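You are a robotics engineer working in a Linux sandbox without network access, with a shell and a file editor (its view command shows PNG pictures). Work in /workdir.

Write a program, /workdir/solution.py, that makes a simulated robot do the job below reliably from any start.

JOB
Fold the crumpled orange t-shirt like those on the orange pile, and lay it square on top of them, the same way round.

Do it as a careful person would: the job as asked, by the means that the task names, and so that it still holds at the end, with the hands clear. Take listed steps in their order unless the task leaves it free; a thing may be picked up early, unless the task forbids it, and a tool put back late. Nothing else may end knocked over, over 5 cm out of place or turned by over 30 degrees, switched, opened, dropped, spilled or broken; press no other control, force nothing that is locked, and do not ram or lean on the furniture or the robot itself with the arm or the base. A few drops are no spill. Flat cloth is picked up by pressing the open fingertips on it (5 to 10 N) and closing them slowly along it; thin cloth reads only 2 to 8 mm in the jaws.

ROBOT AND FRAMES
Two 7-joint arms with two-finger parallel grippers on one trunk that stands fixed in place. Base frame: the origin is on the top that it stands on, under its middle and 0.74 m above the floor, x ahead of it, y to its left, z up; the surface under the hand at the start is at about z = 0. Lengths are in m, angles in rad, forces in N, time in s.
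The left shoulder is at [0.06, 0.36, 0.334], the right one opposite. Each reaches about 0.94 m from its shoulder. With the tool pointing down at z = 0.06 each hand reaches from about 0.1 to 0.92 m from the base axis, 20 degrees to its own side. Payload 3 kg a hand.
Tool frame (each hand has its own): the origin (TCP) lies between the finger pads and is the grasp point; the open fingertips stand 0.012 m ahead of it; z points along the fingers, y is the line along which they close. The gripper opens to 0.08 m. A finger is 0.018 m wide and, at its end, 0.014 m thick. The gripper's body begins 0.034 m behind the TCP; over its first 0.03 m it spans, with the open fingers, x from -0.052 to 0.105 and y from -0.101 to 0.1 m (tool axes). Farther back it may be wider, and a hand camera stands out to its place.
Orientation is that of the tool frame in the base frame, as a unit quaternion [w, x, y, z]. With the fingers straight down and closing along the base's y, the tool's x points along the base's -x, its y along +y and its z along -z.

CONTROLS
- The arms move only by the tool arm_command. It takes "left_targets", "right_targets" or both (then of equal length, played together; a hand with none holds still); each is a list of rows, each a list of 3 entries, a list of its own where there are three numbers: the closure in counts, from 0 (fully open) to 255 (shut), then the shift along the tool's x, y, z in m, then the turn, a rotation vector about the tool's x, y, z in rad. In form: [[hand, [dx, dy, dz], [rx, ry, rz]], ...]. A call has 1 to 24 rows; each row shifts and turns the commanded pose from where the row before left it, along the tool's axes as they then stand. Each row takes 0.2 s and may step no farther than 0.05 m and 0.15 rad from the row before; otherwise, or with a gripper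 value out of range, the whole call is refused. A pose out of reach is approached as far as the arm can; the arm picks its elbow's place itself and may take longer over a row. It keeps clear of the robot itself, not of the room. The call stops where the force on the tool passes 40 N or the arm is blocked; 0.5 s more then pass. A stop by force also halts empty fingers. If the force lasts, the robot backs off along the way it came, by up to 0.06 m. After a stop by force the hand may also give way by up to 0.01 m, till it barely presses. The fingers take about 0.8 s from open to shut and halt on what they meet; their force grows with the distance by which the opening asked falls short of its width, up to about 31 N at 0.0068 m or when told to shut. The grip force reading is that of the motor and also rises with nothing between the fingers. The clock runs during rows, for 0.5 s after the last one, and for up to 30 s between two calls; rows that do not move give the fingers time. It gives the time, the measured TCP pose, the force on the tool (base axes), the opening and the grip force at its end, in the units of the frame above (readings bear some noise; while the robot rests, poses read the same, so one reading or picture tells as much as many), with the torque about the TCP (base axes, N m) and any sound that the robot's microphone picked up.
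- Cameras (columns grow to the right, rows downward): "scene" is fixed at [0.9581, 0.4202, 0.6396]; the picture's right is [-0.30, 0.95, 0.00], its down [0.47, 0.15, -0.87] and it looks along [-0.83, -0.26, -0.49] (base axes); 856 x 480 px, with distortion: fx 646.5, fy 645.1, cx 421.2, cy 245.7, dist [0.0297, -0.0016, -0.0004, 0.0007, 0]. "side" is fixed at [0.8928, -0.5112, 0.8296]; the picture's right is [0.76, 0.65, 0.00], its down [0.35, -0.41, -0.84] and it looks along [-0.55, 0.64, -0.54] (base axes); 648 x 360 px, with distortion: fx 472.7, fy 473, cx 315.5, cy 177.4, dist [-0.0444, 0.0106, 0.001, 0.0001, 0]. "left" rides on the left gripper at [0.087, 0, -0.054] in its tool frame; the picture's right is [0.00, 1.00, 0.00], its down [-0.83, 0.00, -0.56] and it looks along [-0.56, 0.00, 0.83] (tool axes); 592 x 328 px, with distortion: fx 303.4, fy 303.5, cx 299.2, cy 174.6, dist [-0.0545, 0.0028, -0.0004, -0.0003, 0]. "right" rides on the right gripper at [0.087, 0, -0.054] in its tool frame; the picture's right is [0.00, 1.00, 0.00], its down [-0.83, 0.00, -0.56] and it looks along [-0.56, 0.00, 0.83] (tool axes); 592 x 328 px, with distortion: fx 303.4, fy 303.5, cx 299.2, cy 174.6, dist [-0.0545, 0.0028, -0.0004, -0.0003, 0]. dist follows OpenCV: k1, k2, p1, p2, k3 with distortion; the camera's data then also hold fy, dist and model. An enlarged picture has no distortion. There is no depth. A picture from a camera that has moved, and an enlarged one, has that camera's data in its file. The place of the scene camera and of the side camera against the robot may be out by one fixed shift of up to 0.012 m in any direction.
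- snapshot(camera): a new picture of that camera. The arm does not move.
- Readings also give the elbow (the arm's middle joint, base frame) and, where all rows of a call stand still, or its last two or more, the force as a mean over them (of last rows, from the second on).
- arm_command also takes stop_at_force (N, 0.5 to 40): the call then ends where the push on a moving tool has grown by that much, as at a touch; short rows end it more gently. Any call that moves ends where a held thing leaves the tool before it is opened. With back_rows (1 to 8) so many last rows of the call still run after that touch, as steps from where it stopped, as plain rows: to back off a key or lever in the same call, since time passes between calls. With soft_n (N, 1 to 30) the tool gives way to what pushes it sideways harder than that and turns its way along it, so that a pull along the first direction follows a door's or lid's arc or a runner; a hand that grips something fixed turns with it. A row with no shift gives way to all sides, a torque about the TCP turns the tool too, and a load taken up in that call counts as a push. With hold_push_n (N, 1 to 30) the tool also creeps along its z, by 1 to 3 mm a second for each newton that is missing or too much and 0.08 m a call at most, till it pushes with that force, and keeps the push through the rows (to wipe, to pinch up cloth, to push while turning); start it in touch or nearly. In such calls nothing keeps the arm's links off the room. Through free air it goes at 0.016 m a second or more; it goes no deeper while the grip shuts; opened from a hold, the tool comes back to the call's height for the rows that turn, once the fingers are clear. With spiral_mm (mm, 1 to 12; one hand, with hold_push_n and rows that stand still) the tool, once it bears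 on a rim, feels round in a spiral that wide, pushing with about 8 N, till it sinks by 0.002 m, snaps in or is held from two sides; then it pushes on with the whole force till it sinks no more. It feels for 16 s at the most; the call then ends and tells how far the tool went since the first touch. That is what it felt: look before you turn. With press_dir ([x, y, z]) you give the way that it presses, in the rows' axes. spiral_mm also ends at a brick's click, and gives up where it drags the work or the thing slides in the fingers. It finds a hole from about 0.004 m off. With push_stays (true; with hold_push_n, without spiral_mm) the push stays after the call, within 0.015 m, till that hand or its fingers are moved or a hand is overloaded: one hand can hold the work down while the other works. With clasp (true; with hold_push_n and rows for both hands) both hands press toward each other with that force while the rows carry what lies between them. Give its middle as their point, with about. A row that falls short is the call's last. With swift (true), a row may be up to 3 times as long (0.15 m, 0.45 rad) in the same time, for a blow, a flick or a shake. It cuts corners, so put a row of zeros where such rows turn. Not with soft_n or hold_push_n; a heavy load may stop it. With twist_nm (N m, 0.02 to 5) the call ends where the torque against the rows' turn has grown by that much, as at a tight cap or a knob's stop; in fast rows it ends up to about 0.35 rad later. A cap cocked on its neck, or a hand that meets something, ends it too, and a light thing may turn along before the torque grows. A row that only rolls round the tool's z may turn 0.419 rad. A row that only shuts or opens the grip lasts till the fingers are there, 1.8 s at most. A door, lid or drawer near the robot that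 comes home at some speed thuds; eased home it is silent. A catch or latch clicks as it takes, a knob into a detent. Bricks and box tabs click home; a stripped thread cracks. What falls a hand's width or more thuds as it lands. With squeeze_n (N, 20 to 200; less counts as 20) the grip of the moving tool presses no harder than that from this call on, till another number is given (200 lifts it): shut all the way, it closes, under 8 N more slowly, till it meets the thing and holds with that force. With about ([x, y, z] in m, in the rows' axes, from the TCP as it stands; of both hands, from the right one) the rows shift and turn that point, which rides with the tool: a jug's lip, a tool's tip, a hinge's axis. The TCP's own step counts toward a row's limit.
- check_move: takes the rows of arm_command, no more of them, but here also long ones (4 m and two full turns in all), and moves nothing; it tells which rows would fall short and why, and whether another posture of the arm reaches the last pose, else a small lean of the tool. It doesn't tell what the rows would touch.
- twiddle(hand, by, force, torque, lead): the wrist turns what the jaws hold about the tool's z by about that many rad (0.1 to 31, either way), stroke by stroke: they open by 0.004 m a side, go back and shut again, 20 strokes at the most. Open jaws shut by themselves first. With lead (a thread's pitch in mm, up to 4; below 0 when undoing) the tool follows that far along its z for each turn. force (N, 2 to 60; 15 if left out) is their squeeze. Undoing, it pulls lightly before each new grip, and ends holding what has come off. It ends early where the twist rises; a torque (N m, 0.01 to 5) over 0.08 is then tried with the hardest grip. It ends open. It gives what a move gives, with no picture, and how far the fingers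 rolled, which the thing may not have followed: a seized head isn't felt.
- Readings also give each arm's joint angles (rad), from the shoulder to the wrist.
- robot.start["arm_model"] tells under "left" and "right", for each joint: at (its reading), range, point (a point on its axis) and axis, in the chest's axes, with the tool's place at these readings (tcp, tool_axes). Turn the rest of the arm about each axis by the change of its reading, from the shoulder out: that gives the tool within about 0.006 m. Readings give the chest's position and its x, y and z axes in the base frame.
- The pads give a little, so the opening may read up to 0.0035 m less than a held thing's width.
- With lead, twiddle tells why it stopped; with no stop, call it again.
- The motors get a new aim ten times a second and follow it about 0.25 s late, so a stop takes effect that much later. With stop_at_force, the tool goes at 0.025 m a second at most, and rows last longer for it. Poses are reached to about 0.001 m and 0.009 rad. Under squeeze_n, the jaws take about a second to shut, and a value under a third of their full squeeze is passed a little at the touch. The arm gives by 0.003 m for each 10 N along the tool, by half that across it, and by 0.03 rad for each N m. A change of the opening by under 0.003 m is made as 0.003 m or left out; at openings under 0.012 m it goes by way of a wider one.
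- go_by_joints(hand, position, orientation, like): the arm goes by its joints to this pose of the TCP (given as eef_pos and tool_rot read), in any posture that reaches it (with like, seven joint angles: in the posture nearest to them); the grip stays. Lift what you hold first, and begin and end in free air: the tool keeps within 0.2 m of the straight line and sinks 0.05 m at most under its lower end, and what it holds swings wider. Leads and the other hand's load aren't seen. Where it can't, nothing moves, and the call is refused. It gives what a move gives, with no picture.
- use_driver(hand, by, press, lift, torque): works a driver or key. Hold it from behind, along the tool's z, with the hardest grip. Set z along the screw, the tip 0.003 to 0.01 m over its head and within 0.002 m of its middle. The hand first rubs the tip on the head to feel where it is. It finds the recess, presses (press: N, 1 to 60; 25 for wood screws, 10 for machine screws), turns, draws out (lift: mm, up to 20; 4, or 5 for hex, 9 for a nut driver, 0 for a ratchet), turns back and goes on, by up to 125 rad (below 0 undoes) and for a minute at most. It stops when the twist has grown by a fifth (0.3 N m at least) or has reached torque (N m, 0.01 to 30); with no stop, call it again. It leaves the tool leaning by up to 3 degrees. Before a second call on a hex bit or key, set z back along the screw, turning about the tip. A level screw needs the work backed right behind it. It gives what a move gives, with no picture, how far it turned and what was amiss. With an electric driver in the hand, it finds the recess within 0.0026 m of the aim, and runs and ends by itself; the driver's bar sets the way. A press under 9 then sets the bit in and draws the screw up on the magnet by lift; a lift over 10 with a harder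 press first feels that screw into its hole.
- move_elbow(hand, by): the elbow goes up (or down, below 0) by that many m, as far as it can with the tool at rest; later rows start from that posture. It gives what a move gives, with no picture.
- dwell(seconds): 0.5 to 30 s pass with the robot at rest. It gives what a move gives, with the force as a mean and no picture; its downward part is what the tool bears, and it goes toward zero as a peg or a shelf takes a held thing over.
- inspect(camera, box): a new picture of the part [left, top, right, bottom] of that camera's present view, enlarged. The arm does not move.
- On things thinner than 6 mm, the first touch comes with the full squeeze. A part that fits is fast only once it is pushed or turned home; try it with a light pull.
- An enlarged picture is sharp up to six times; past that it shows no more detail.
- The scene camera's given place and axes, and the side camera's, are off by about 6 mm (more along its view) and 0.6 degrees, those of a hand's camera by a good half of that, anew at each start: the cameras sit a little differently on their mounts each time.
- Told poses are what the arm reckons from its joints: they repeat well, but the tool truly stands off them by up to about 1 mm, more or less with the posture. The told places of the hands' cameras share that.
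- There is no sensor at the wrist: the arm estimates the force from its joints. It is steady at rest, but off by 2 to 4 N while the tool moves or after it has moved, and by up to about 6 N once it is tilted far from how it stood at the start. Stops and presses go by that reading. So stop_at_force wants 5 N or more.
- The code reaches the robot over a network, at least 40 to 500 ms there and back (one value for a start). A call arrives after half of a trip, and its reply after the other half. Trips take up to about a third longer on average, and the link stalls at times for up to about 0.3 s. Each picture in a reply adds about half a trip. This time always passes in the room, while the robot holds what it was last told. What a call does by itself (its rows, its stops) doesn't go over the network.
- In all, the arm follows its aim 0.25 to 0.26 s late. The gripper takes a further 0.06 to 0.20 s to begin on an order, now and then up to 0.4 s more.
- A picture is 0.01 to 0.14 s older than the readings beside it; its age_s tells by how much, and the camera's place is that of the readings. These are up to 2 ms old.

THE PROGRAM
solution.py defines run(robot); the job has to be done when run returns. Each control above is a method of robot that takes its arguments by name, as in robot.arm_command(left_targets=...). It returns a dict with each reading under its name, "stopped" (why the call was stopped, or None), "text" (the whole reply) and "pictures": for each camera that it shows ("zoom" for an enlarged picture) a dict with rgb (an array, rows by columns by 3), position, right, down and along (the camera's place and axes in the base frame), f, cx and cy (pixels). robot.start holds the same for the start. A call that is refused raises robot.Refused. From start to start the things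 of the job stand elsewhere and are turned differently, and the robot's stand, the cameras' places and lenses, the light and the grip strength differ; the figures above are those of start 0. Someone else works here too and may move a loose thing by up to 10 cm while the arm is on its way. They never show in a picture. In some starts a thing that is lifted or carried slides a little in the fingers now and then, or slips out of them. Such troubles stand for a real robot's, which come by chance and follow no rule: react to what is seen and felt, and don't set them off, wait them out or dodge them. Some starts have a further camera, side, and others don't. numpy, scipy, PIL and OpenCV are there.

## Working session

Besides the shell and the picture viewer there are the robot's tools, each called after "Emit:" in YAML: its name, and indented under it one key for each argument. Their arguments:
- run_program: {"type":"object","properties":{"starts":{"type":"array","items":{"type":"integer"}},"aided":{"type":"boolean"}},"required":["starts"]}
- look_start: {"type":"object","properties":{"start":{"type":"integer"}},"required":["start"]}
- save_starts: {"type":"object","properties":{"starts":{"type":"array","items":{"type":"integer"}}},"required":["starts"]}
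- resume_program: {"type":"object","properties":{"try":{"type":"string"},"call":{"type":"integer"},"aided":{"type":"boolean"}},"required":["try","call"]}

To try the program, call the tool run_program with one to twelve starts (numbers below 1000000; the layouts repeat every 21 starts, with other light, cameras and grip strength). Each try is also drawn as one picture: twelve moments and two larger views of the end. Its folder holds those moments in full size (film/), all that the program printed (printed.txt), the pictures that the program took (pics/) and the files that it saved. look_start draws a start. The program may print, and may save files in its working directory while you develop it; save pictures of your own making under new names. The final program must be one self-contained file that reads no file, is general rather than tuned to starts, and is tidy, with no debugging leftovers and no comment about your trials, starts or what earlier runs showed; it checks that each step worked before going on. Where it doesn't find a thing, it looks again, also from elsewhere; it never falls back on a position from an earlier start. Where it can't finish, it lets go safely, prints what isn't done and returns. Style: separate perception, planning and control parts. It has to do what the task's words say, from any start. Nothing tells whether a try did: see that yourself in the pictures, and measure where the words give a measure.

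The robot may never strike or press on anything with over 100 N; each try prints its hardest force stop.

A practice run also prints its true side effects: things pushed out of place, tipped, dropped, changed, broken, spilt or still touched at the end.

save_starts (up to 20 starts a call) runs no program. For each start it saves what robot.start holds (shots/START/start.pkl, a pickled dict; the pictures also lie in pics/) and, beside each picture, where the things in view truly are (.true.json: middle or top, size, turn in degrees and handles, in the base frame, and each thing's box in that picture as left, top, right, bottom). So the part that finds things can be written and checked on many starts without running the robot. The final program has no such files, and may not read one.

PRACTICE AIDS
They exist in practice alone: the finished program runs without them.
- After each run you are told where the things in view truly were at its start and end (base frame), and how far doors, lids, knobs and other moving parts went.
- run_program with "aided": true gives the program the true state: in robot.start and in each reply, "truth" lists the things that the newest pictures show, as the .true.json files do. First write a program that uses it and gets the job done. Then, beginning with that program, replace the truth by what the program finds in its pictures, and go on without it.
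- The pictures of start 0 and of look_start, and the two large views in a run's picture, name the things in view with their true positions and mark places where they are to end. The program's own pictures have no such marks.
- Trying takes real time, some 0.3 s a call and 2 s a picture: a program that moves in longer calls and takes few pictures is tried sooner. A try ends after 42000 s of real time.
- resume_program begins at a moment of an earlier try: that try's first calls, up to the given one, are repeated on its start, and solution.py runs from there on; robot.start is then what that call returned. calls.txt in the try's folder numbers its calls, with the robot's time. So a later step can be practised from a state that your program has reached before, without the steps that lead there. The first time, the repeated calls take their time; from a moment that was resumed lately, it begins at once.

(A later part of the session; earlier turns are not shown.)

```bash
cd /workdir; cat src/c_plan.py
```

```text
# ======================================================================== planning

DOWN = np.diag([-1.0, 1.0, -1.0])
OPEN = 0.08
FIXED, PRESSING, LOOSE = (0, 0, 0), (0.35, 0.2, 0.03), (1.0, 0.6, 0.6)
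HOLDING, CARRYING = (0.3, 0.3, 0.3), (0.2, 0.3, 0.5)


def attitude(yaw, lean):
    """Tool axes for fingers that point down, turned by yaw and then tipped toward lean (x, y in rad)."""
    zero = np.zeros_like(yaw)
    tip = Rotation.from_rotvec(np.stack([lean[..., 1], -lean[..., 0], zero], -1).reshape(-1, 3))
    turn = Rotation.from_rotvec(np.stack([zero, zero, yaw], -1).reshape(-1, 3))
    return (tip * turn).as_matrix().reshape(np.shape(yaw) + (3, 3)) @ DOWN


def at(point, height):
    return np.array([point[0], point[1], height])


class Key:
    """A wanted pose on a hand's route: x, y, z, yaw and lean.

    Yaw, pitch and roll may give by about their slack where the arms need it, x and y by their play.
    The yaw of a key with a grasp counts from the yaw of that grasp, so that the cloth isn't wrung.
    """

    def __init__(self, position, yaw=0.0, lean=(0.0, 0.0), slack=LOOSE, grasp=None, play=0.0):
        self.wanted = np.array([*position, yaw, *lean], float)
        self.slack = np.array([play, play, 0, *slack], float)
        self.parent, self.inherited = grasp, np.array([0, 0, 0, 1, 0, 0])

    @property
    def position(self):
        return self.wanted[:3]

    def moved_to(self, position, yaw=0.0, lean=(0.0, 0.0), slack=FIXED):
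        """A key at another place, whose whole attitude counts from this one's."""
        key = Key(position, yaw, lean, slack, self)
        key.inherited = np.array([0, 0, 0, 1, 1, 1])
        return key

    def above(self, height, slack=FIXED):
        return self.moved_to(self.position + [0, 0, height], slack=slack)


class Detour(Key):
    """The middle of a stretch through free air, which may lie off the straight way."""

    def __init__(self):
        super().__init__((0, 0, 0))
        self.slack[:3] = 0.08


@dataclass
class Leg:
    """A straight stretch of a route. Hands without a key stay; ease starts and ends it gently."""
    stage: str
    keys: dict
    speed: float = 0.45
    opening: float = None
    ease: bool = False
    poses: dict = None


@dataclass
class Route:
    legs: list = field(default_factory=list)
    cost: float = 0.0

    def add(self, *arguments, **options):
        self.legs.append(Leg(*arguments, **options))

    def travel(self, stage, keys, opening):
        self.add(stage, {side: Detour() for side in keys}, speed=0.6, opening=opening)
        self.add(stage, keys, speed=0.6)

    def last(self, side):
        return [leg.keys[side] for leg in self.legs if side in leg.keys][-1]

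    def stage(self, *names):
        return [leg for leg in self.legs if leg.stage in names]

    def narrow(self, by):
        """Brings the hands closer while they lay the cloth down and let go."""
        for leg in self.stage('lay', 'leave'):
            leg.poses = {side: pose - [0, SIGN[side] * by / 2, 0, 0, 0, 0] for side, pose in leg.poses.items()}


class ArmModel:
    """Both arms: follows tool paths by least joint motion and tells where they would run into trouble."""
    HAND_BALLS = np.array([[0, 0, -0.25, 0.05], [0, 0, -0.185, 0.05], [0, 0, -0.12, 0.05],
                           *[[0, y, -0.066, 0.036] for y in (-0.072, -0.024, 0.024, 0.072)],
                           [0.05, 0, -0.07, 0.022], [0.088, 0, -0.056, 0.022], [-0.036, 0, -0.08, 0.02],
                           [0, -0.03, -0.01, 0.02], [0, 0.03, -0.01, 0.02]])
    HAND_CORNERS = np.array([*[[x, y, -0.034] for x in (-0.025, 0.025) for y in (-0.101, 0, 0.101)],
                             [0.105, 0, -0.04], [-0.052, 0, -0.045]])
    MAST_BALLS = np.array([[-0.12 * z, 0, z] for z in np.arange(0.05, 0.8, 0.07)])
    ARM_RADII = np.array([0.095, 0.075] + [0.065] * 5 + [0.06] * 7)
    GAP = 0.035

    def __init__(self, start):
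        def part(name):
            return np.array([start['arm_model'][side][name] for side in SIDES], float)

        chest, axes = np.array(start['chest position']), np.array(start['chest axes'])
        points = chest + np.concatenate([part('point'), part('tcp')[:, None]], 1) @ axes
        self.shoulders, self.links = points[:, 0], np.diff(points, axis=1)
        self.rest, self.axes = part('at'), part('axis') @ axes
        self.tool = (part('tool_axes') @ axes).swapaxes(1, 2)
        self.cross = np.cross(np.eye(3), self.axes[..., None, :])
        self.low, self.high = part('range')[..., 0] + 0.14, part('range')[..., 1] - 0.12
        self.low[:, 3], self.low[:, 5] = 0.62, -0.1     # an arm stays bent and its wrist unflipped
        self.low[:, 6], self.high[:, 6] = self.low[:, 6] + 0.15, self.high[:, 6] - 0.15

    def easy_yaw(self, side, position):
        """The yaw in the middle of the wrist's range."""
        return heading(position - self.shoulders[SIDES.index(side)]) - SIGN[side] * np.pi / 4

    def pose_of(self, side, position, axes, joints):
        """A measured pose as position, yaw and lean; the last joint tells how far the wrist is wound."""
        lean = unit(axes[:2, 2]) * np.arccos(np.clip(-axes[2, 2], -1, 1))
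        yaw = heading((attitude(0.0, lean) @ DOWN).T @ -axes[:, 0])
        wound = self.easy_yaw(side, position) + SIGN[side] * (joints[6] - (self.low + self.high)[0, 6] / 2)
        return np.array([*position, wound + wrapped(yaw - wound), *lean])

    def plain_posture(self, side, position, joints):
        """Joint angles like the given ones, but with the elbow straight above the arm's line."""
        bearing = -SIGN[side] * heading(position - self.shoulders[SIDES.index(side)])
        return [bearing, joints[1], 0.0, joints[3], 0.0, joints[5], bearing]

    def _forward(self, joints):
        """The joints' places and then the TCP, the joints' axes, and the tool's axes."""
        angle = (joints - self.rest)[..., None, None]
        frames = np.eye(3) + np.sin(angle) * self.cross + (1 - np.cos(angle)) * (self.cross @ self.cross)
        for index in range(1, 7):
            frames[..., index, :, :] = frames[..., index - 1, :, :] @ frames[..., index, :, :]
        links = np.einsum('...ij,...j->...i', frames, self.links)
        points = self.shoulders[:, None] + np.cumsum(np.insert(links, 0, 0, axis=-2), -2)
        return points, np.einsum('...ij,...j->...i', frames, self.axes), frames[..., -1, :, :] @ self.tool

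    def _track(self, joints, positions, tools):
        """The joint angles along paths given as (path, time, hand, ...)."""
        joints, history = np.broadcast_to(joints, (len(positions), 2, 7)), []
        for position, tool in zip(positions.swapaxes(0, 1), tools.swapaxes(0, 1)):
            for _ in range(2):
                points, axes, now = self._forward(joints)
                error = np.concatenate([position - points[..., -1, :], np.cross(now, tool, axis=-2).sum(-1) / 2], -1)
                jacobian = np.concatenate([np.cross(axes, points[..., -1:, :] - points[..., :-1, :]), axes], -1)
                square = jacobian.swapaxes(-1, -2) @ jacobian + 6e-4 * np.eye(6)
                joints = joints + (jacobian @ np.linalg.solve(square, error[..., None]))[..., 0].clip(-0.5, 0.5)
            history.append(joints)
        return np.stack(history, 1)

    def _balls(self, points, axes):
        """Centres of the balls that cover each arm from its base to its wrist."""
        shoulder, upper, elbow, wrist = (points[..., index, :] for index in (0, 2, 3, 5))
        balls = [shoulder * [1, 1, 0.15], shoulder * [1, 1, 0.6]]
        balls += [shoulder + side * 0.055 * axes[..., 1, :] for side in (-1, 1)]
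        balls += [shoulder + share * (upper - shoulder) for share in (0.35, 0.7, 1)]
        balls += [elbow + side * 0.05 * axes[..., 3, :] for side in (-1, 1)]
        balls += [elbow + share * (wrist - elbow) for share in (0.25, 0.5, 0.75)]
        balls += [wrist + side * 0.03 * axes[..., 5, :] for side in (-1, 1)]
        return np.stack(balls, -2)

    def troubles(self, joints, poses, pile):
        """For paths (path, time, hand, pose): by how much each kind of margin is missed, 1 being little."""
        def excess(amounts):
            return np.linalg.norm(np.maximum(amounts, 0).reshape(poses.shape[:2] + (-1,)), axis=-1)

        def crowding(first, second, reach):
            squares = ((first ** 2).sum(-1)[..., None] + (second ** 2).sum(-1)[..., None, :]
                       - 2 * first @ second.swapaxes(-1, -2))
            return excess(reach + self.GAP - np.sqrt(np.maximum(squares, 0)))

        positions, tools = poses[..., :3], attitude(poses[..., 3], poses[..., 4:])
        joints = self._track(joints, positions, tools)
        points, axes, _ = self._forward(joints)
        hand, corners = (positions[..., None, :] + local[:, :3] @ tools.swapaxes(-1, -2)
                         for local in (self.HAND_BALLS, self.HAND_CORNERS))
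        arm, hand_radii = self._balls(points, axes), self.HAND_BALLS[:, 3]
        whole, radii = np.concatenate([arm, hand], -2), np.append(self.ARM_RADII, hand_radii)
        kinds = [excess(np.maximum(self.low - joints, joints - self.high)) / 0.03,
                 excess(np.linalg.norm(points[..., -1, :] - positions, axis=-1) - 0.006) / 0.004,
                 crowding(whole[:, :, 0], whole[:, :, 1], radii[:, None] + radii) / 0.005,
                 crowding(hand, arm[..., :7, :], hand_radii[:, None] + self.ARM_RADII[:7] - 0.01) / 0.005,
                 crowding(whole, self.MAST_BALLS, radii[:, None] + 0.04) / 0.005,
                 excess(0.015 - corners[..., 2]) / 0.003]
        if pile is not None:
            above = corners[..., 2] - PILE_HEIGHT
            kinds.append(excess(0.015 - np.maximum(pile.distance(corners[..., :2]), above)) / 0.003)
            # Past the pile the room is unknown: nothing goes there low down or beside the shoulder.
            past = whole[..., 1] + radii - max(pile.centre[1] + 0.17, self.shoulders[0, 1] + 0.14)
            unknown = np.maximum(0.12 - (whole[..., 2] - radii), 0.08 - (whole[..., 0] - radii))
            kinds.append(excess(np.minimum(past, unknown)) / 0.01)
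        return np.stack(kinds, -1)


class RouteFitter:
    """Bends a route's keys so that both arms can follow it, clear of everything."""

    def __init__(self, model, route, poses, joints, pile):
        self.model, self.route, self.joints, self.pile = model, route, joints, pile
        self.keys, self.sides = [Key(pose[:3], pose[3], pose[4:], FIXED) for pose in poses], list(SIDES)
        self.index = [[0, 1]]
        for leg in route.legs:
            self.index.append([self._enter(side, leg.keys[side]) if side in leg.keys else before
                               for side, before in zip(SIDES, self.index[-1])])
        self.wanted = np.array([key.wanted for key in self.keys])
        self.slack = np.array([key.slack for key in self.keys])
        self.free = self.slack > 0
        self.starts = np.unique([self._first_guess(dict(zip(SIDES, flips)))
                                 for flips in ((0, 0), (0, 1), (1, 0), (1, 1))], axis=0)
        steps = abs(np.diff(self._corners(self._poses(self.starts)[1]), axis=1))
        needed = np.maximum(np.linalg.norm(steps[..., :3], axis=-1) / 0.11, steps[..., 3] / 0.55).max((0, 2))
        self.times = np.concatenate([leg + np.arange(1, count + 1) / count
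                                     for leg, count in enumerate(np.ceil(needed + 1e-6))])

    def _enter(self, side, key):
        if key not in self.keys:
            if key.parent:
                self._enter(side, key.parent)
            self.keys.append(key)
            self.sides.append(side)
        return self.keys.index(key)

    def _first_guess(self, flips):
        """The jaws can close either way round: the way that is easier for the wrist, or the other."""
        bends = np.zeros_like(self.wanted)
        for index, (key, side) in enumerate(zip(self.keys, self.sides)):
            if key.slack[3] and not key.parent and not isinstance(key, Detour):
                off = self.model.easy_yaw(side, key.position) - key.wanted[3]
                rest = wrapped(2 * off) / 2
                flip = flips[side] and any(other.parent is key for other in self.keys)
                bends[index, 3] = off - rest + flip * np.pi * np.sign(rest)
        return bends[self.free]

    def _poses(self, unknowns):
        bends = np.zeros((len(unknowns),) + self.wanted.shape)
        bends[:, self.free] = unknowns
        poses = self.wanted + bends
        for index, key in enumerate(self.keys):
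            if key.parent:
                poses[:, index] += key.inherited * poses[:, self.keys.index(key.parent)]
        return bends, poses

    def _corners(self, poses):
        """Both hands' poses at the start and at the end of each leg."""
        corners = poses[:, self.index]
        for leg, row in enumerate(self.index):
            for hand, index in enumerate(row):
                if isinstance(self.keys[index], Detour):
                    corners[:, leg, hand] += (corners[:, leg - 1, hand] + corners[:, leg + 1, hand]) / 2
        return corners

    def _troubles(self, poses):
        corners, leg = self._corners(poses), np.ceil(self.times - 1e-9).astype(int)
        share = (leg - self.times)[:, None, None]
        return self.model.troubles(self.joints, corners[:, leg] * (1 - share) + corners[:, leg - 1] * share, self.pile)

    def _residuals(self, unknowns):
        bends, poses = self._poses(unknowns.reshape(-1, unknowns.shape[-1]))
        bends[..., 3] = wrapped(2 * bends[..., 3]) / 2
        bends[..., 4:] = turned(bends[..., 4:], -poses[..., 3])
        values = np.hstack([bends[:, self.free] / self.slack[self.free], self._troubles(poses).reshape(len(poses), -1)])
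        return values.reshape(unknowns.shape[:-1] + (-1,))

    def fit(self):
        """Sets the poses of the route's legs. Gives the route, or None if the arms can't follow it."""
        probe = np.tile([0.002] * 3 + [0.01] * 3, (len(self.keys), 1))[self.free]
        starts = self.starts[np.argsort((self._residuals(self.starts) ** 2).sum(-1))]
        results = []
        for start in starts[:3]:
            bends, cost = minimise(self._residuals, start[None], probe, rounds=10)
            results.append((cost[0], self._poses(bends)[1]))
            if cost[0] < 6:
                break
        self.route.cost, poses = min(results, key=lambda result: result[0])
        for leg, corner in zip(self.route.legs, self._corners(poses)[0, 1:]):
            leg.poses = {side: pose for side, pose in zip(SIDES, corner) if side in leg.keys}
        self.worst = self._troubles(poses)[0]
        return self.route if self.worst.max() < 2.5 else None


@dataclass
class Spot:
    """Where to pinch: the jaws close across the way inward, from that opening, on cloth that high."""
    point: np.ndarray
    inward: np.ndarray
    height: float = 0.0
    opening: float = 0.05

    @classmethod
    def at_corner(cls, point, inward, opening=0.05):
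        return cls(point + (opening / 2 - 0.003) * inward, inward, opening=opening)


@dataclass
class Hold:
    """A way to hang the shirt between the hands, with its measures."""
    span: float             # the hands' distance, with the cloth taut
    depth: float            # how far the cloth hangs below them
    leftmost: float         # how far it reaches to the left of their middle
    drift: float = 0.0      # how far to the left of its end the laying starts


SLEEVES_COST = 2
BY_DIAGONAL = Hold(0.55, 0.30, 0.30)
BY_HEM = Hold(0.312, 0.45, 0.27)
HOLDS = {('hem', 'hem'): BY_HEM,
         ('hem', 'sleeve'): Hold(0.33, 0.49, 0.24, 0.1),
         ('sleeve', 'hem'): Hold(0.33, 0.49, 0.24, -0.1),
         ('sleeve', 'sleeve'): Hold(0.47, 0.353, 0.27)}


class Planner:
    """Draws up the routes of the job's moves, in a work area beside the pile."""
    HANG_HEIGHT = 0.62
    TRAIL_HEIGHT = 0.27
    TRAIL_LINE = 0.42
    RELEASE_HEIGHT = 0.02

    def __init__(self, pile, table):
        self.pile = pile
        self.left_edge = pile.centre[1] - 0.125
        inside = np.array([self.TRAIL_LINE, self.left_edge - 0.28])
        self.far_edge = inside[0] + table.reach(inside, AHEAD, 0.3)
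        self.right_edge = inside[1] - table.reach(inside, -LEFTWARD, 0.12)
        self.middle = np.array([self.TRAIL_LINE, min(0.0, inside[1])])

    @staticmethod
    def look_keys(shift=0.0):
        return {side: Key((0.363, SIGN[side] * 0.2 + shift, 0.64), 0.0, (-0.35, 0.0), FIXED) for side in SIDES}

    @staticmethod
    def aside_key(side):
        """Out of the other hand's way, looking at the work area."""
        return Key((0.40, SIGN[side] * 0.38, 0.58), 0.0, (-0.3, -SIGN[side] * 0.4), FIXED)

    @staticmethod
    def _reach(route, spots):
        """Down to the spots from above. Gives the grasps."""
        grasps = {side: Key(at(spot.point, spot.height + 0.021), heading(spot.inward), slack=PRESSING)
                  for side, spot in spots.items()}
        route.travel('reach', {side: key.above(0.1, HOLDING) for side, key in grasps.items()},
                     max(spot.opening for spot in spots.values()))
        route.add('reach', {side: key.above(0.03) for side, key in grasps.items()}, speed=0.35)
        route.add('reach', grasps, speed=0.15)
        return grasps

    @staticmethod
    def _let_go(route, ends):
        route.add('leave', ends, opening=0.035)
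        route.add('leave', {side: key.above(0.04) for side, key in ends.items()}, speed=0.2)
        route.add('leave', {side: key.above(0.13, LOOSE) for side, key in ends.items()})

    @classmethod
    def _finish(cls, route):
        """The hands let go, rise clear of the cloth and go back to look."""
        cls._let_go(route, route.legs[-1].keys)
        route.travel('return', cls.look_keys(), OPEN)
        return route

    @classmethod
    def to_look(cls, poses, shift=0.0):
        route = Route()
        low = {side: Key(pose[:3], pose[3], pose[4:], FIXED) for side, pose in poses.items() if pose[2] < 0.15}
        if low:
            cls._let_go(route, low)
        route.travel('return', cls.look_keys(shift), OPEN)
        return route

    def put_down(self, poses, holding):
        """The hands that hold cloth lower it onto the work area; a free hand gets out of the way."""
        route = Route()
        now = {side: Key(pose[:3], pose[3], pose[4:], FIXED) for side, pose in poses.items()}
        for side in set(SIDES) - set(holding):
            route.add('lay', {side: now[side].above(0.08, LOOSE)})
            route.travel('lay', {side: self.aside_key(side)}, OPEN)
        shift = self.middle - np.mean([poses[side][:2] for side in holding], axis=0)
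        for height in (max(poses[side][2] for side in holding), 0.06):
            route.add('lay', {side: Key(at(poses[side][:2] + shift, height), grasp=now[side]) for side in holding},
                      speed=0.25)
        return route

    # ---- spreading

    def trail(self, spot):
        """The right hand hangs the cloth up and drags it to the right, so that its lowest point trails."""
        route = Route()
        route.add('reach', {'left': self.aside_key('left')}, speed=0.6)
        grasp = self._reach(route, {'right': spot})['right']
        start = np.array([self.TRAIL_LINE, min(0.12, self.left_edge - 0.15)])
        end = np.array([self.TRAIL_LINE, max(start[1] - 0.56, self.right_edge + 0.07)])
        turn = wrapped(2 * (np.pi / 2 - heading(spot.inward))) / 2
        route.add('lift', {'right': Key(at((2 * spot.point + start) / 3, 0.33), turn / 2, grasp=grasp)})
        route.add('lift', {'right': Key(at(start, self.HANG_HEIGHT), turn, grasp=grasp)}, speed=0.3, ease=True)
        for stage, point, height in (('lay', (start + end) / 2, self.TRAIL_HEIGHT + 0.04),
                                     ('lay', end, self.TRAIL_HEIGHT), ('leave', end, 0.06)):
            route.add(stage, {'right': Key(at(point, height), turn, grasp=grasp)}, speed=0.35)
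        self._let_go(route, {'right': route.last('right')})
        return route

    def _path_away(self, hold):
        """The way of the hands' middle as they lay the cloth down, going away: x, y, z and pitch."""
        end = min(0.31 + hold.depth, 0.68, self.far_edge - 0.045)
        start = max(end - hold.depth - 0.05, 0.24)
        y = min(-hold.drift / 2, self.left_edge - hold.leftmost - max(hold.drift, 0))
        bends = [(0.27, hold.drift, 0.6), (0.57, 0, 0.42)] if hold.drift else []
        return [(start, y + hold.drift, hold.depth + 0.04, 0.0),
                *[(start + share * (end - start), y + drift, rest * hold.depth, 0.1) for share, drift, rest in bends],
                (end - 0.06, y, 0.07, 0.3), (end, y, self.RELEASE_HEIGHT, 0.25)]

    def _path_toward(self, hold):
        """The same, coming toward the robot."""
        end = min(0.25, self.far_edge - hold.depth - 0.02)
        y = min(0.0, self.left_edge - hold.leftmost)
        return [(end + hold.depth + 0.08, y, hold.depth + 0.04, -0.6),
                (end + 0.075, y, 0.07, 0.0), (end, y, self.RELEASE_HEIGHT, 0.0)]

    def spread(self, spots, places, hold):
        """Both hands hang the cloth up by two points and lay it down, dragging it straight.

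        A hand without a spot holds its point already. The route has the cloth taut from its laying on.
        """
        route = Route()
        grasps = self._reach(route, spots)
        points = {side: spots[side].point if side in spots else places[side][:2] for side in SIDES}
        between, line = (points['left'] + points['right']) / 2, points['left'] - points['right']
        swing = wrapped(np.pi / 2 - heading(line))
        way, path = (-1, self._path_toward(hold)) if hold is BY_HEM else (1, self._path_away(hold))

        def yaw(side, share):
            """Turned so far toward the yaw at which the pleat in the jaws points at the other hand."""
            if side not in spots:
                return -SIGN[side] * np.pi / 2
            facing = -SIGN[side] * np.pi / 2 - swing
            return share * (swing + wrapped(2 * (facing - heading(spots[side].inward))) / 2)

        def keys(x, y, z, pitch=0.0, span=hold.span, share=1.0, toe=0.0, slack=HOLDING, play=0.0):
            half = direction(np.pi / 2 - (1 - share) * swing) * span / 2
            return {side: Key(at([x, y] + SIGN[side] * half, z), yaw(side, share) - SIGN[side] * way * toe,
                              -AHEAD * pitch, slack, grasps.get(side), play) for side in SIDES}

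        slack_span = min(np.linalg.norm(line), hold.span - 0.04)
        top = np.array([np.clip(path[0][0], 0.34, 0.5), path[0][1]])
        first_height = max([0.55 * hold.depth] + [places[side][2] for side in SIDES if side not in spots])
        route.add('lift', keys(*(0.6 * between + 0.4 * top), first_height, span=slack_span, share=0.4,
                               slack=LOOSE, play=0.015), speed=0.35)
        route.add('lift', keys(*top, hold.depth + 0.09, span=slack_span, slack=LOOSE), speed=0.35)
        taut = keys(*top, hold.depth + 0.09)
        route.add('stretch', {side: route.last(side).moved_to(taut[side].position) for side in SIDES}, speed=0.2)
        route.add('lay', keys(*path[0], slack=LOOSE), speed=0.22, ease=True)
        for point in path[1:-1]:
            route.add('lay', keys(*point), speed=0.3)
        route.add('lay', keys(*path[-1], toe=0.4), speed=0.15)
        return self._finish(route)

    # ---- folding

    def fold(self, spots, ends, turns):
        """Both hands carry their spots over to the ends, low enough not to roll the crease along."""
        route = Route()
        grasps = self._reach(route, spots)
        for stage, share, rise in (('lift', 0.25, 0.22), ('lift', 0.55, 0.3), ('lay', 1.0, 0.0)):
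            keys = {}
            for side, spot in spots.items():
                way = ends[side] - spot.point
                height = self.RELEASE_HEIGHT + 0.004 + 2 * spot.height + rise * np.linalg.norm(way)
                keys[side] = Key(at(spot.point + share * way, height), share * turns[side],
                                 -unit(way) * 0.3 * share, HOLDING, grasps[side])
            route.add(stage, keys, speed=0.2)
        return self._finish(route)

    def turn_onto_pile(self, spots, packet, end):
        """Both hands lift the packet by its fold and lay it, turned over, from the pile's collar end on.

        The point between the hands comes to the given end.
        """
        route = Route()
        if 'right' not in spots:
            route.add('reach', {'right': self.aside_key('right')}, speed=0.6)
        grasps = self._reach(route, spots)
        turn = wrapped(self.pile.angle - packet.angle)
        way, length = direction(self.pile.angle), packet.size[0] - 0.035
        between = np.mean([spot.point for spot in spots.values()], axis=0)

        def keys(point, z, share=1.0, pitch=0.0):
            return {side: grasps[side].moved_to(at(point + turned(spot.point - between, share * turn), z),
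                                                share * turn, -way * pitch, CARRYING)
                    for side, spot in spots.items()}

        raised, clear = between + direction(packet.angle) * 0.5 * length, PILE_HEIGHT + length + 0.075
        start = end - way * (length + 0.01)
        route.add('lift', keys(raised, 0.75 * length, 0.0), speed=0.25)
        route.add('lift', keys(raised, clear, 0.0), speed=0.2)
        route.add('lay', keys(np.array([max(start[0], 0.33), start[1]]), clear, pitch=0.1), speed=0.2, ease=True)
        route.add('lay', keys(start, clear - 0.02, pitch=0.4), speed=0.1, ease=True)
        route.add('lay', keys(end - way * 0.06, PILE_HEIGHT + 0.075, pitch=0.45), speed=0.15)
        route.add('lay', keys(end, PILE_HEIGHT + 0.035, pitch=0.3), speed=0.1)
        return self._finish(route)


def corner_pairs(shirt):
    """The pairs of corners, for the left and the right hand, by which to lay the shirt down, best first.

    Laid by its hem it falls flat, and face down if the wearer's left is in the left hand. The other
    pairs serve to bring both corners of the hem out, or to turn the shirt.
    """
    corners = {(name, sign): shirt.corner(name, sign) for name in ('hem', 'sleeve') for sign in (1, -1)}
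    rated = []
    for left, right in itertools.permutations(corners, 2):
        names = (left[0], right[0])
        if names[0] != names[1] and left[1] != right[1]:
            continue
        line = corners[left].point - corners[right].point
        swing = wrapped(np.pi / 2 - heading(line))
        flips = (shirt.region.centre - corners[right].point) @ turned(line, -np.pi / 2) > 0
        if HOLDS[names] is BY_HEM:
            detour = {1: 0, 0: 3, -1: 13}[left[1] * shirt.left]
        else:
            detour = 7 + SLEEVES_COST * (names[0] == names[1]) + 2 * (not flips)
        doubt = corners[left].doubt + corners[right].doubt
        if doubt < 10 and abs(swing) < 2.1:
            rated.append((doubt + detour + swing ** 2, {'left': corners[left], 'right': corners[right]}, HOLDS[names]))
    return [entry[1:] for entry in sorted(rated, key=lambda entry: entry[0])]
```

```bash
cd /workdir; cat src/d_control.py src/e_job.py
```

```text
# ======================================================================== control

class Mishap(Exception):
    """A move didn't work out; the job has to look again."""


class Hands:
    """Sends routes to the robot and checks what comes of them."""
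    ROW_TIME = 0.2
    MOST_ROWS = 24

    def __init__(self, robot):
        self.robot, self.state = robot, robot.start
        self.model = ArmModel(robot.start)
        self.aim = {side: self._measured(side) for side in SIDES}
        self.opening = {side: min(self.state[side + '_width'], OPEN) for side in SIDES}

    def _measured(self, side):
        w, x, y, z = self.state[side + '_tool_rot']
        axes = Rotation.from_quat([x, y, z, w]).as_matrix()
        return self.model.pose_of(side, np.array(self.state[side + '_eef_pos']), axes, self.state[side + '_joint angles'])

    @property
    def places(self):
        return {side: self.aim[side][:3].copy() for side in SIDES}

    def fit(self, route, pile):
        joints = np.array([self.state[side + '_joint angles'] for side in SIDES])
        return RouteFitter(self.model, route, [self.aim[side] for side in SIDES], joints, pile).fit()

    def _send(self, rows, **options):
        """Plays rows, each {side: (pose, opening)}. Tells whether the hands came to their end."""
        targets, largest = {}, 0.0
        for side in rows[0]:
            poses = np.array([self.aim[side]] + [row[side][0] for row in rows])
            axes = attitude(poses[:, 3], poses[:, 4:])
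            shifts = np.einsum('rji,rj->ri', axes[:-1], np.diff(poses[:, :3], axis=0))
            turns = Rotation.from_matrix(axes[:-1].swapaxes(1, 2) @ axes[1:]).as_rotvec()
            largest = max(largest, np.linalg.norm(shifts, axis=1).max() / 0.05, np.linalg.norm(turns, axis=1).max() / 0.15)
            targets[side + '_targets'] = [[round(255 * (1 - row[side][1] / OPEN)), shift.round(6).tolist(), turn.round(6).tolist()]
                                          for row, shift, turn in zip(rows, shifts, turns)]
        if largest > 0.99:
            options['swift'] = True
        self.state = self.robot.arm_command(**targets, **options)
        arrived = not self.state['stopped']
        for side, (pose, opening) in rows[-1].items():
            self.aim[side], self.opening[side] = pose, opening
            off = self._measured(side) - pose
            arrived &= np.linalg.norm(off[:3]) < 0.02 and abs(wrapped(off[3])) + np.linalg.norm(off[4:]) < 0.15
        if not arrived or 'hold_push_n' in options:
            self.aim.update({side: self._measured(side) for side in rows[0]})
        return arrived

    def _rows(self, legs):
        now = {side: (self.aim[side], self.opening[side]) for side in SIDES if any(side in leg.keys for leg in legs)}
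        rows = []
        for leg in legs:
            steps = {side: pose - now[side][0] for side, pose in leg.poses.items()}
            haste = 1.6 if leg.ease else 1.0
            count = max(int(np.ceil(max(np.linalg.norm(step[:3]) / min(leg.speed * self.ROW_TIME, 0.14 / haste),
                                        (abs(step[3]) + np.linalg.norm(step[4:])) * haste / 0.4, 1e-3)))
                        for step in steps.values())
            shares = np.arange(1, count + 1) / count
            for share in (1 - np.cos(np.pi * shares)) / 2 if leg.ease else shares:
                rows.append({side: (pose + share * steps[side], opening if leg.opening is None else leg.opening)
                             if side in steps else (pose, opening) for side, (pose, opening) in now.items()})
            now = rows[-1]
        return rows

    def follow(self, legs):
        rows = self._rows(legs)
        for first in range(0, len(rows), self.MOST_ROWS):
            if not self._send(rows[first:first + self.MOST_ROWS]):
                raise Mishap(self.state['stopped'] or 'a hand fell short')

    def settle(self, side, pose):
        """Takes an empty hand to a pose in free air, in a plain posture: elbows drift round in time."""
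        joints = self.state[side + '_joint angles']
        if abs(joints[2]) < 0.3 and abs(self.aim[side] - pose).max() < 0.01:
            return
        x, y, z, w = Rotation.from_matrix(attitude(pose[3], pose[4:])).as_quat().tolist()
        try:
            self.state = self.robot.go_by_joints(hand=side, position=pose[:3].tolist(), orientation=[w, x, y, z],
                                                 like=self.model.plain_posture(side, pose[:3], joints))
        except self.robot.Refused:
            return
        self.aim[side] = self._measured(side)

    def holds(self, side):
        return self.opening[side] == 0 and self.state[side + '_width'] > 0.0006

    def require_hold(self, sides):
        for side in sides:
            if not self.holds(side):
                raise Mishap(f'the {side} hand holds no cloth')

    def pinch(self, sides):
        """Presses the open fingertips on the cloth and shuts them along it."""
        rest = {side: (self.aim[side], self.opening[side]) for side in sides}
        self._send([rest] * 4 + [{side: (self.aim[side], 0.0) for side in sides}], hold_push_n=7)
        self.require_hold(sides)

    def stretch(self, legs):
        """Moves the hands apart till the cloth between them is taut. Gives by how much it is short."""
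        rows = self._rows(legs)[:self.MOST_ROWS]
        whole = self._send(rows, stop_at_force=5)
        self.require_hold(SIDES)
        left_over = sum(SIGN[side] * (rows[-1][side][0] - self.aim[side])[1] for side in SIDES)
        return 0.0 if whole else left_over + 0.015

    def pictures(self, sides):
        return [self.robot.snapshot(camera=side)['pictures'][side] for side in sides]




# ======================================================================== the job

PACKET = np.array([0.236, 0.206])       # length and width of a folded shirt
SIDE_LOOPS = np.array([0.008, 0.018])   # how far inside its aim a side's crease ends, at the hem and the sleeve
TOLERANCE = 0.035
HEM_SHORT = 0.05                        # the hem is let go that far before the collar
FOLD_SHORT = 0.04                       # the packet's fold is let go that far before the pile's edge
CORNER_OPENING = 0.05
TRAIL_SAG = 0.16                        # trailing cloth is so much longer than it reaches along the table


class Job:
    MOST_MOVES = 20

    def __init__(self, robot):
        self.hands = Hands(robot)
        self.planner = self.pile = self.pile_print = self.table = None
        self.times_face_down = self.times_untangled = 0

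    # ---- looking

    def look(self, shift=0.0):
        goals = Planner.look_keys(shift)
        if any(abs(self.hands.aim[side] - goals[side].wanted).max() > 0.01 for side in SIDES):
            self.hands.follow(self.first_fit([Planner.to_look(self.hands.aim, shift)]).legs)
        for side in SIDES:
            self.hands.settle(side, goals[side].wanted)
        return View(self.hands.pictures(SIDES))

    def survey(self):
        """Finds the pile and the shirt beside it, looking from other places too if need be."""
        for shift in (0.0, 0.12, -0.12):
            view = self.look(shift)
            pile = find_pile(view)
            if pile:
                self.pile, self.pile_print = pile
                self.table = self.table or view.table()
                self.planner = Planner(self.pile, self.table)
            found = self.pile and find_shirt(view, self.pile)
            if found:
                return found
        raise Mishap('the shirt is not to be seen beside its pile')

    # ---- moving

    def first_fit(self, routes):
        for route in routes:
            if self.hands.fit(route, self.pile):
                return route
        raise Mishap('the arms cannot follow the route')

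    def best_fit(self, routes):
        fitted = [route for route in routes if self.hands.fit(route, self.pile)]
        if not fitted:
            raise Mishap('the arms cannot follow the route')
        return min(fitted, key=lambda route: route.cost)

    def take(self, route, sides):
        """Reaches for the cloth, pinches it and lifts it."""
        self.hands.follow(route.stage('reach'))
        self.hands.pinch(sides)
        self.hands.follow(route.stage('lift'))
        self.hands.require_hold(sides)

    def carry(self, route, sides=SIDES):
        """Follows a route of both hands from the pinch to its end."""
        self.take(route, sides)
        if route.stage('stretch'):
            route.narrow(self.hands.stretch(route.stage('stretch')))
        self.hands.follow(route.stage('lay'))
        self.hands.require_hold(route.stage('lay')[-1].keys)
        self.hands.follow(route.stage('leave', 'return'))

    # ---- spreading the shirt

    def outer_spots(self, region):
        """Spots at the ends of a heap, the farthest out first; a new one leads at each attempt."""
        ends = []
        for way in direction(np.arange(12) * np.pi / 6):
            end = region.farthest(way)
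            if self.table.distance(end) < -0.02 and all(np.linalg.norm(end - other) > 0.06 for other in ends):
                ends.append(end)
        ends.sort(key=lambda end: 0.1 * end[1] - np.linalg.norm(end - region.centre))
        first = self.times_untangled % max(min(len(ends), 3), 1)
        return [Spot.at_corner(end, region.inward(end)) for end in ends[first:] + ends[:first]]

    def trail(self, spots):
        """Hangs the shirt up by one of the spots and trails it. Gives the route, the trailing end and its distance."""
        route = self.first_fit(self.planner.trail(spot) for spot in spots)
        self.take(route, ['right'])
        self.hands.follow(route.stage('lay'))
        self.hands.require_hold(['right'])
        found = find_shirt(View(self.hands.pictures(['left'])), self.pile)
        if not found:
            raise Mishap('the trailing cloth is not to be seen')
        end = found[0].farthest(LEFTWARD)
        length = np.linalg.norm(self.hands.places['right'][:2] - end) + TRAIL_SAG
        return route, Spot.at_corner(end, found[0].inward(end, radius=0.05), opening=0.04), length

    def untangle(self, region):
        """Whatever it hangs from, the lowest point of a shirt is a corner. Twice over, that gives
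        two corners far apart, by which it is laid down with a single crease.
        """
        spots = self.outer_spots(region)
        self.times_untangled += 1
        for enough in (0.53, 0.49, 0.46, 0.0):
            route, spot, length = self.trail(spots)
            if length > enough:
                break
            self.hands.follow(route.stage('leave'))
            spots = [spot]
        self.carry(self.first_fit([self.planner.spread({'left': spot}, self.hands.places, BY_DIAGONAL)]), ['left'])

    def lay_again(self, shirt):
        """Lays the shirt down by the best pair of its corners that can be taken. Tells whether there was one."""
        if not shirt.open and shirt.misfit > 0.011:
            return False
        for corners, hold in corner_pairs(shirt):
            spots = {side: Spot.at_corner(corner.point, corner.inward, CORNER_OPENING)
                     for side, corner in corners.items()}
            route = self.planner.spread(spots, self.hands.places, hold)
            if self.hands.fit(route, self.pile):
                self.carry(route)
                return True
        return False

    # ---- folding it

    def fold_side(self, shirt, sign, widths):
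        """Folds a side in, to reach so far from the shirt's middle at the hem and at the sleeve.

        Gives how far it reaches there in the end.
        """
        hem, sleeve = (shirt.corner(name, sign) for name in ('hem', 'sleeve'))
        origin, up = shirt.point(0, 0), shirt.up
        outward = unit(shirt.point(sign, 0) - origin)
        spots = [Spot.at_corner(hem.point, unit(up - outward), CORNER_OPENING),
                 Spot.at_corner(sleeve.point, sleeve.inward, CORNER_OPENING)]
        ends = [spot.point - 2 * outward * ((spot.point - origin) @ outward - crease)
                for spot, crease in zip(spots, widths + SIDE_LOOPS)]
        turns = [wrapped(heading(up + outward) - heading(up - outward)), 0.0]
        self.carry(self.best_fit(self.planner.fold(*(dict(zip(order, part)) for part in (spots, ends, turns)))
                                 for order in (SIDES, SIDES[::-1])))
        shirt.region = self.survey()[0]
        return np.array([shirt.region.reach(origin + up * along, outward, 0.03) for along in (0.06, 0.36)])

    def measure(self, region, angle, size, tolerance):
        box = Box.around(region.points, square_heading(region.points, angle), trim=0.03)
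        if (abs(box.size - size) > tolerance).any() or box.distance(region.outline).max() > tolerance:
            raise Mishap(f'the folded shirt measures {box.size[0]:.3f} by {box.size[1]:.3f} m')
        return box

    @staticmethod
    def end_spots(region, box, across, height):
        """Two spots on the edge of a folded shirt's lower end, with the jaws closing across that edge."""
        up, spots = direction(box.angle), {}
        for side in SIDES:
            inside = box.point(0, SIGN[side] * across)
            edge = inside - up * region.reach(inside, -up, 0.01)
            spots[side] = Spot(edge + 0.015 * up, turned(up, -SIGN[side] * np.pi / 2), height)
        return spots

    def fold_in_half(self, region, strip):
        up = direction(strip.angle)
        spots = self.end_spots(region, strip, strip.size[1] / 2 - 0.028, 0.003)
        ends = {side: spot.point + up * ((region.farthest(up) - spot.point) @ up - HEM_SHORT)
                for side, spot in spots.items()}
        self.carry(self.first_fit([self.planner.fold(spots, ends, dict.fromkeys(SIDES, 0.0))]))

    def fold(self, shirt):
        """Folds both sides in, and the hem up to the collar."""
        half = np.full(2, PACKET[1] / 2)
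        reached = self.fold_side(shirt, 1, half)
        self.fold_side(shirt, -1, half - 0.7 * np.clip(reached - half, -0.02, 0.02))
        strip = self.measure(shirt.region, heading(shirt.up), [LENGTH - 0.01, PACKET[1]], TOLERANCE)
        self.fold_in_half(shirt.region, strip)
        region = self.survey()[0]
        return region, self.measure(region, strip.angle, PACKET, TOLERANCE)

    def place(self, region, packet):
        end = self.pile.point(packet.size[0] / 2 - FOLD_SHORT, 0)
        both, one = self.end_spots(region, packet, 0.072, 0.008), self.end_spots(region, packet, 0.0, 0.008)
        for spots in (both, {'left': one['left']})[int(self.pile.centre[1] > 0.41):]:
            route = self.planner.turn_onto_pile(spots, packet, end)
            if self.hands.fit(route, self.pile):
                return self.carry(route, list(spots))
        raise Mishap('the arms cannot follow the route')

    # ---- the whole

    def recover(self):
        """Puts down what the hands hold."""
        holding = [side for side in SIDES if self.hands.holds(side)]
        if holding and max(self.hands.places[side][2] for side in holding) > 0.08:
            route = self.planner.put_down(self.hands.aim, holding)
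            self.hands.fit(route, self.pile)
            self.hands.follow(route.legs)

    def ready_to_fold(self, shirt):
        """Whether it lies flat, face down and in line with the pile. Each time, a little more is put up with."""
        if not (shirt.open and shirt.left == -1 and abs(wrapped(heading(shirt.up) - self.pile.angle)) < 0.5):
            return False
        self.times_face_down += 1
        return shirt.unevenness() < min(0.018 + 0.008 * self.times_face_down, 0.04)

    def advance(self):
        """Makes the next move that the shirt's state calls for. Tells whether the job is done."""
        region, teal = self.survey()
        shirt = Shirt(region, teal) if region.area > 0.4 * SHIRT.area else None
        if shirt and self.ready_to_fold(shirt):
            self.place(*self.fold(shirt))
            self.look()
            return True
        if not (shirt and self.lay_again(shirt)):
            self.untangle(region)
        return False

    def run(self):
        problem = 'the shirt does not come to lie flat'
        for _ in range(self.MOST_MOVES):
            try:
                self.recover()
                if self.advance():
                    print('The shirt lies folded on its pile.')
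                    return
            except Mishap as mishap:
                problem = mishap
                print('Trying again:', mishap)
        print('Not done: the shirt is not folded on its pile;', problem)


def run(robot):
    Job(robot).run()
```

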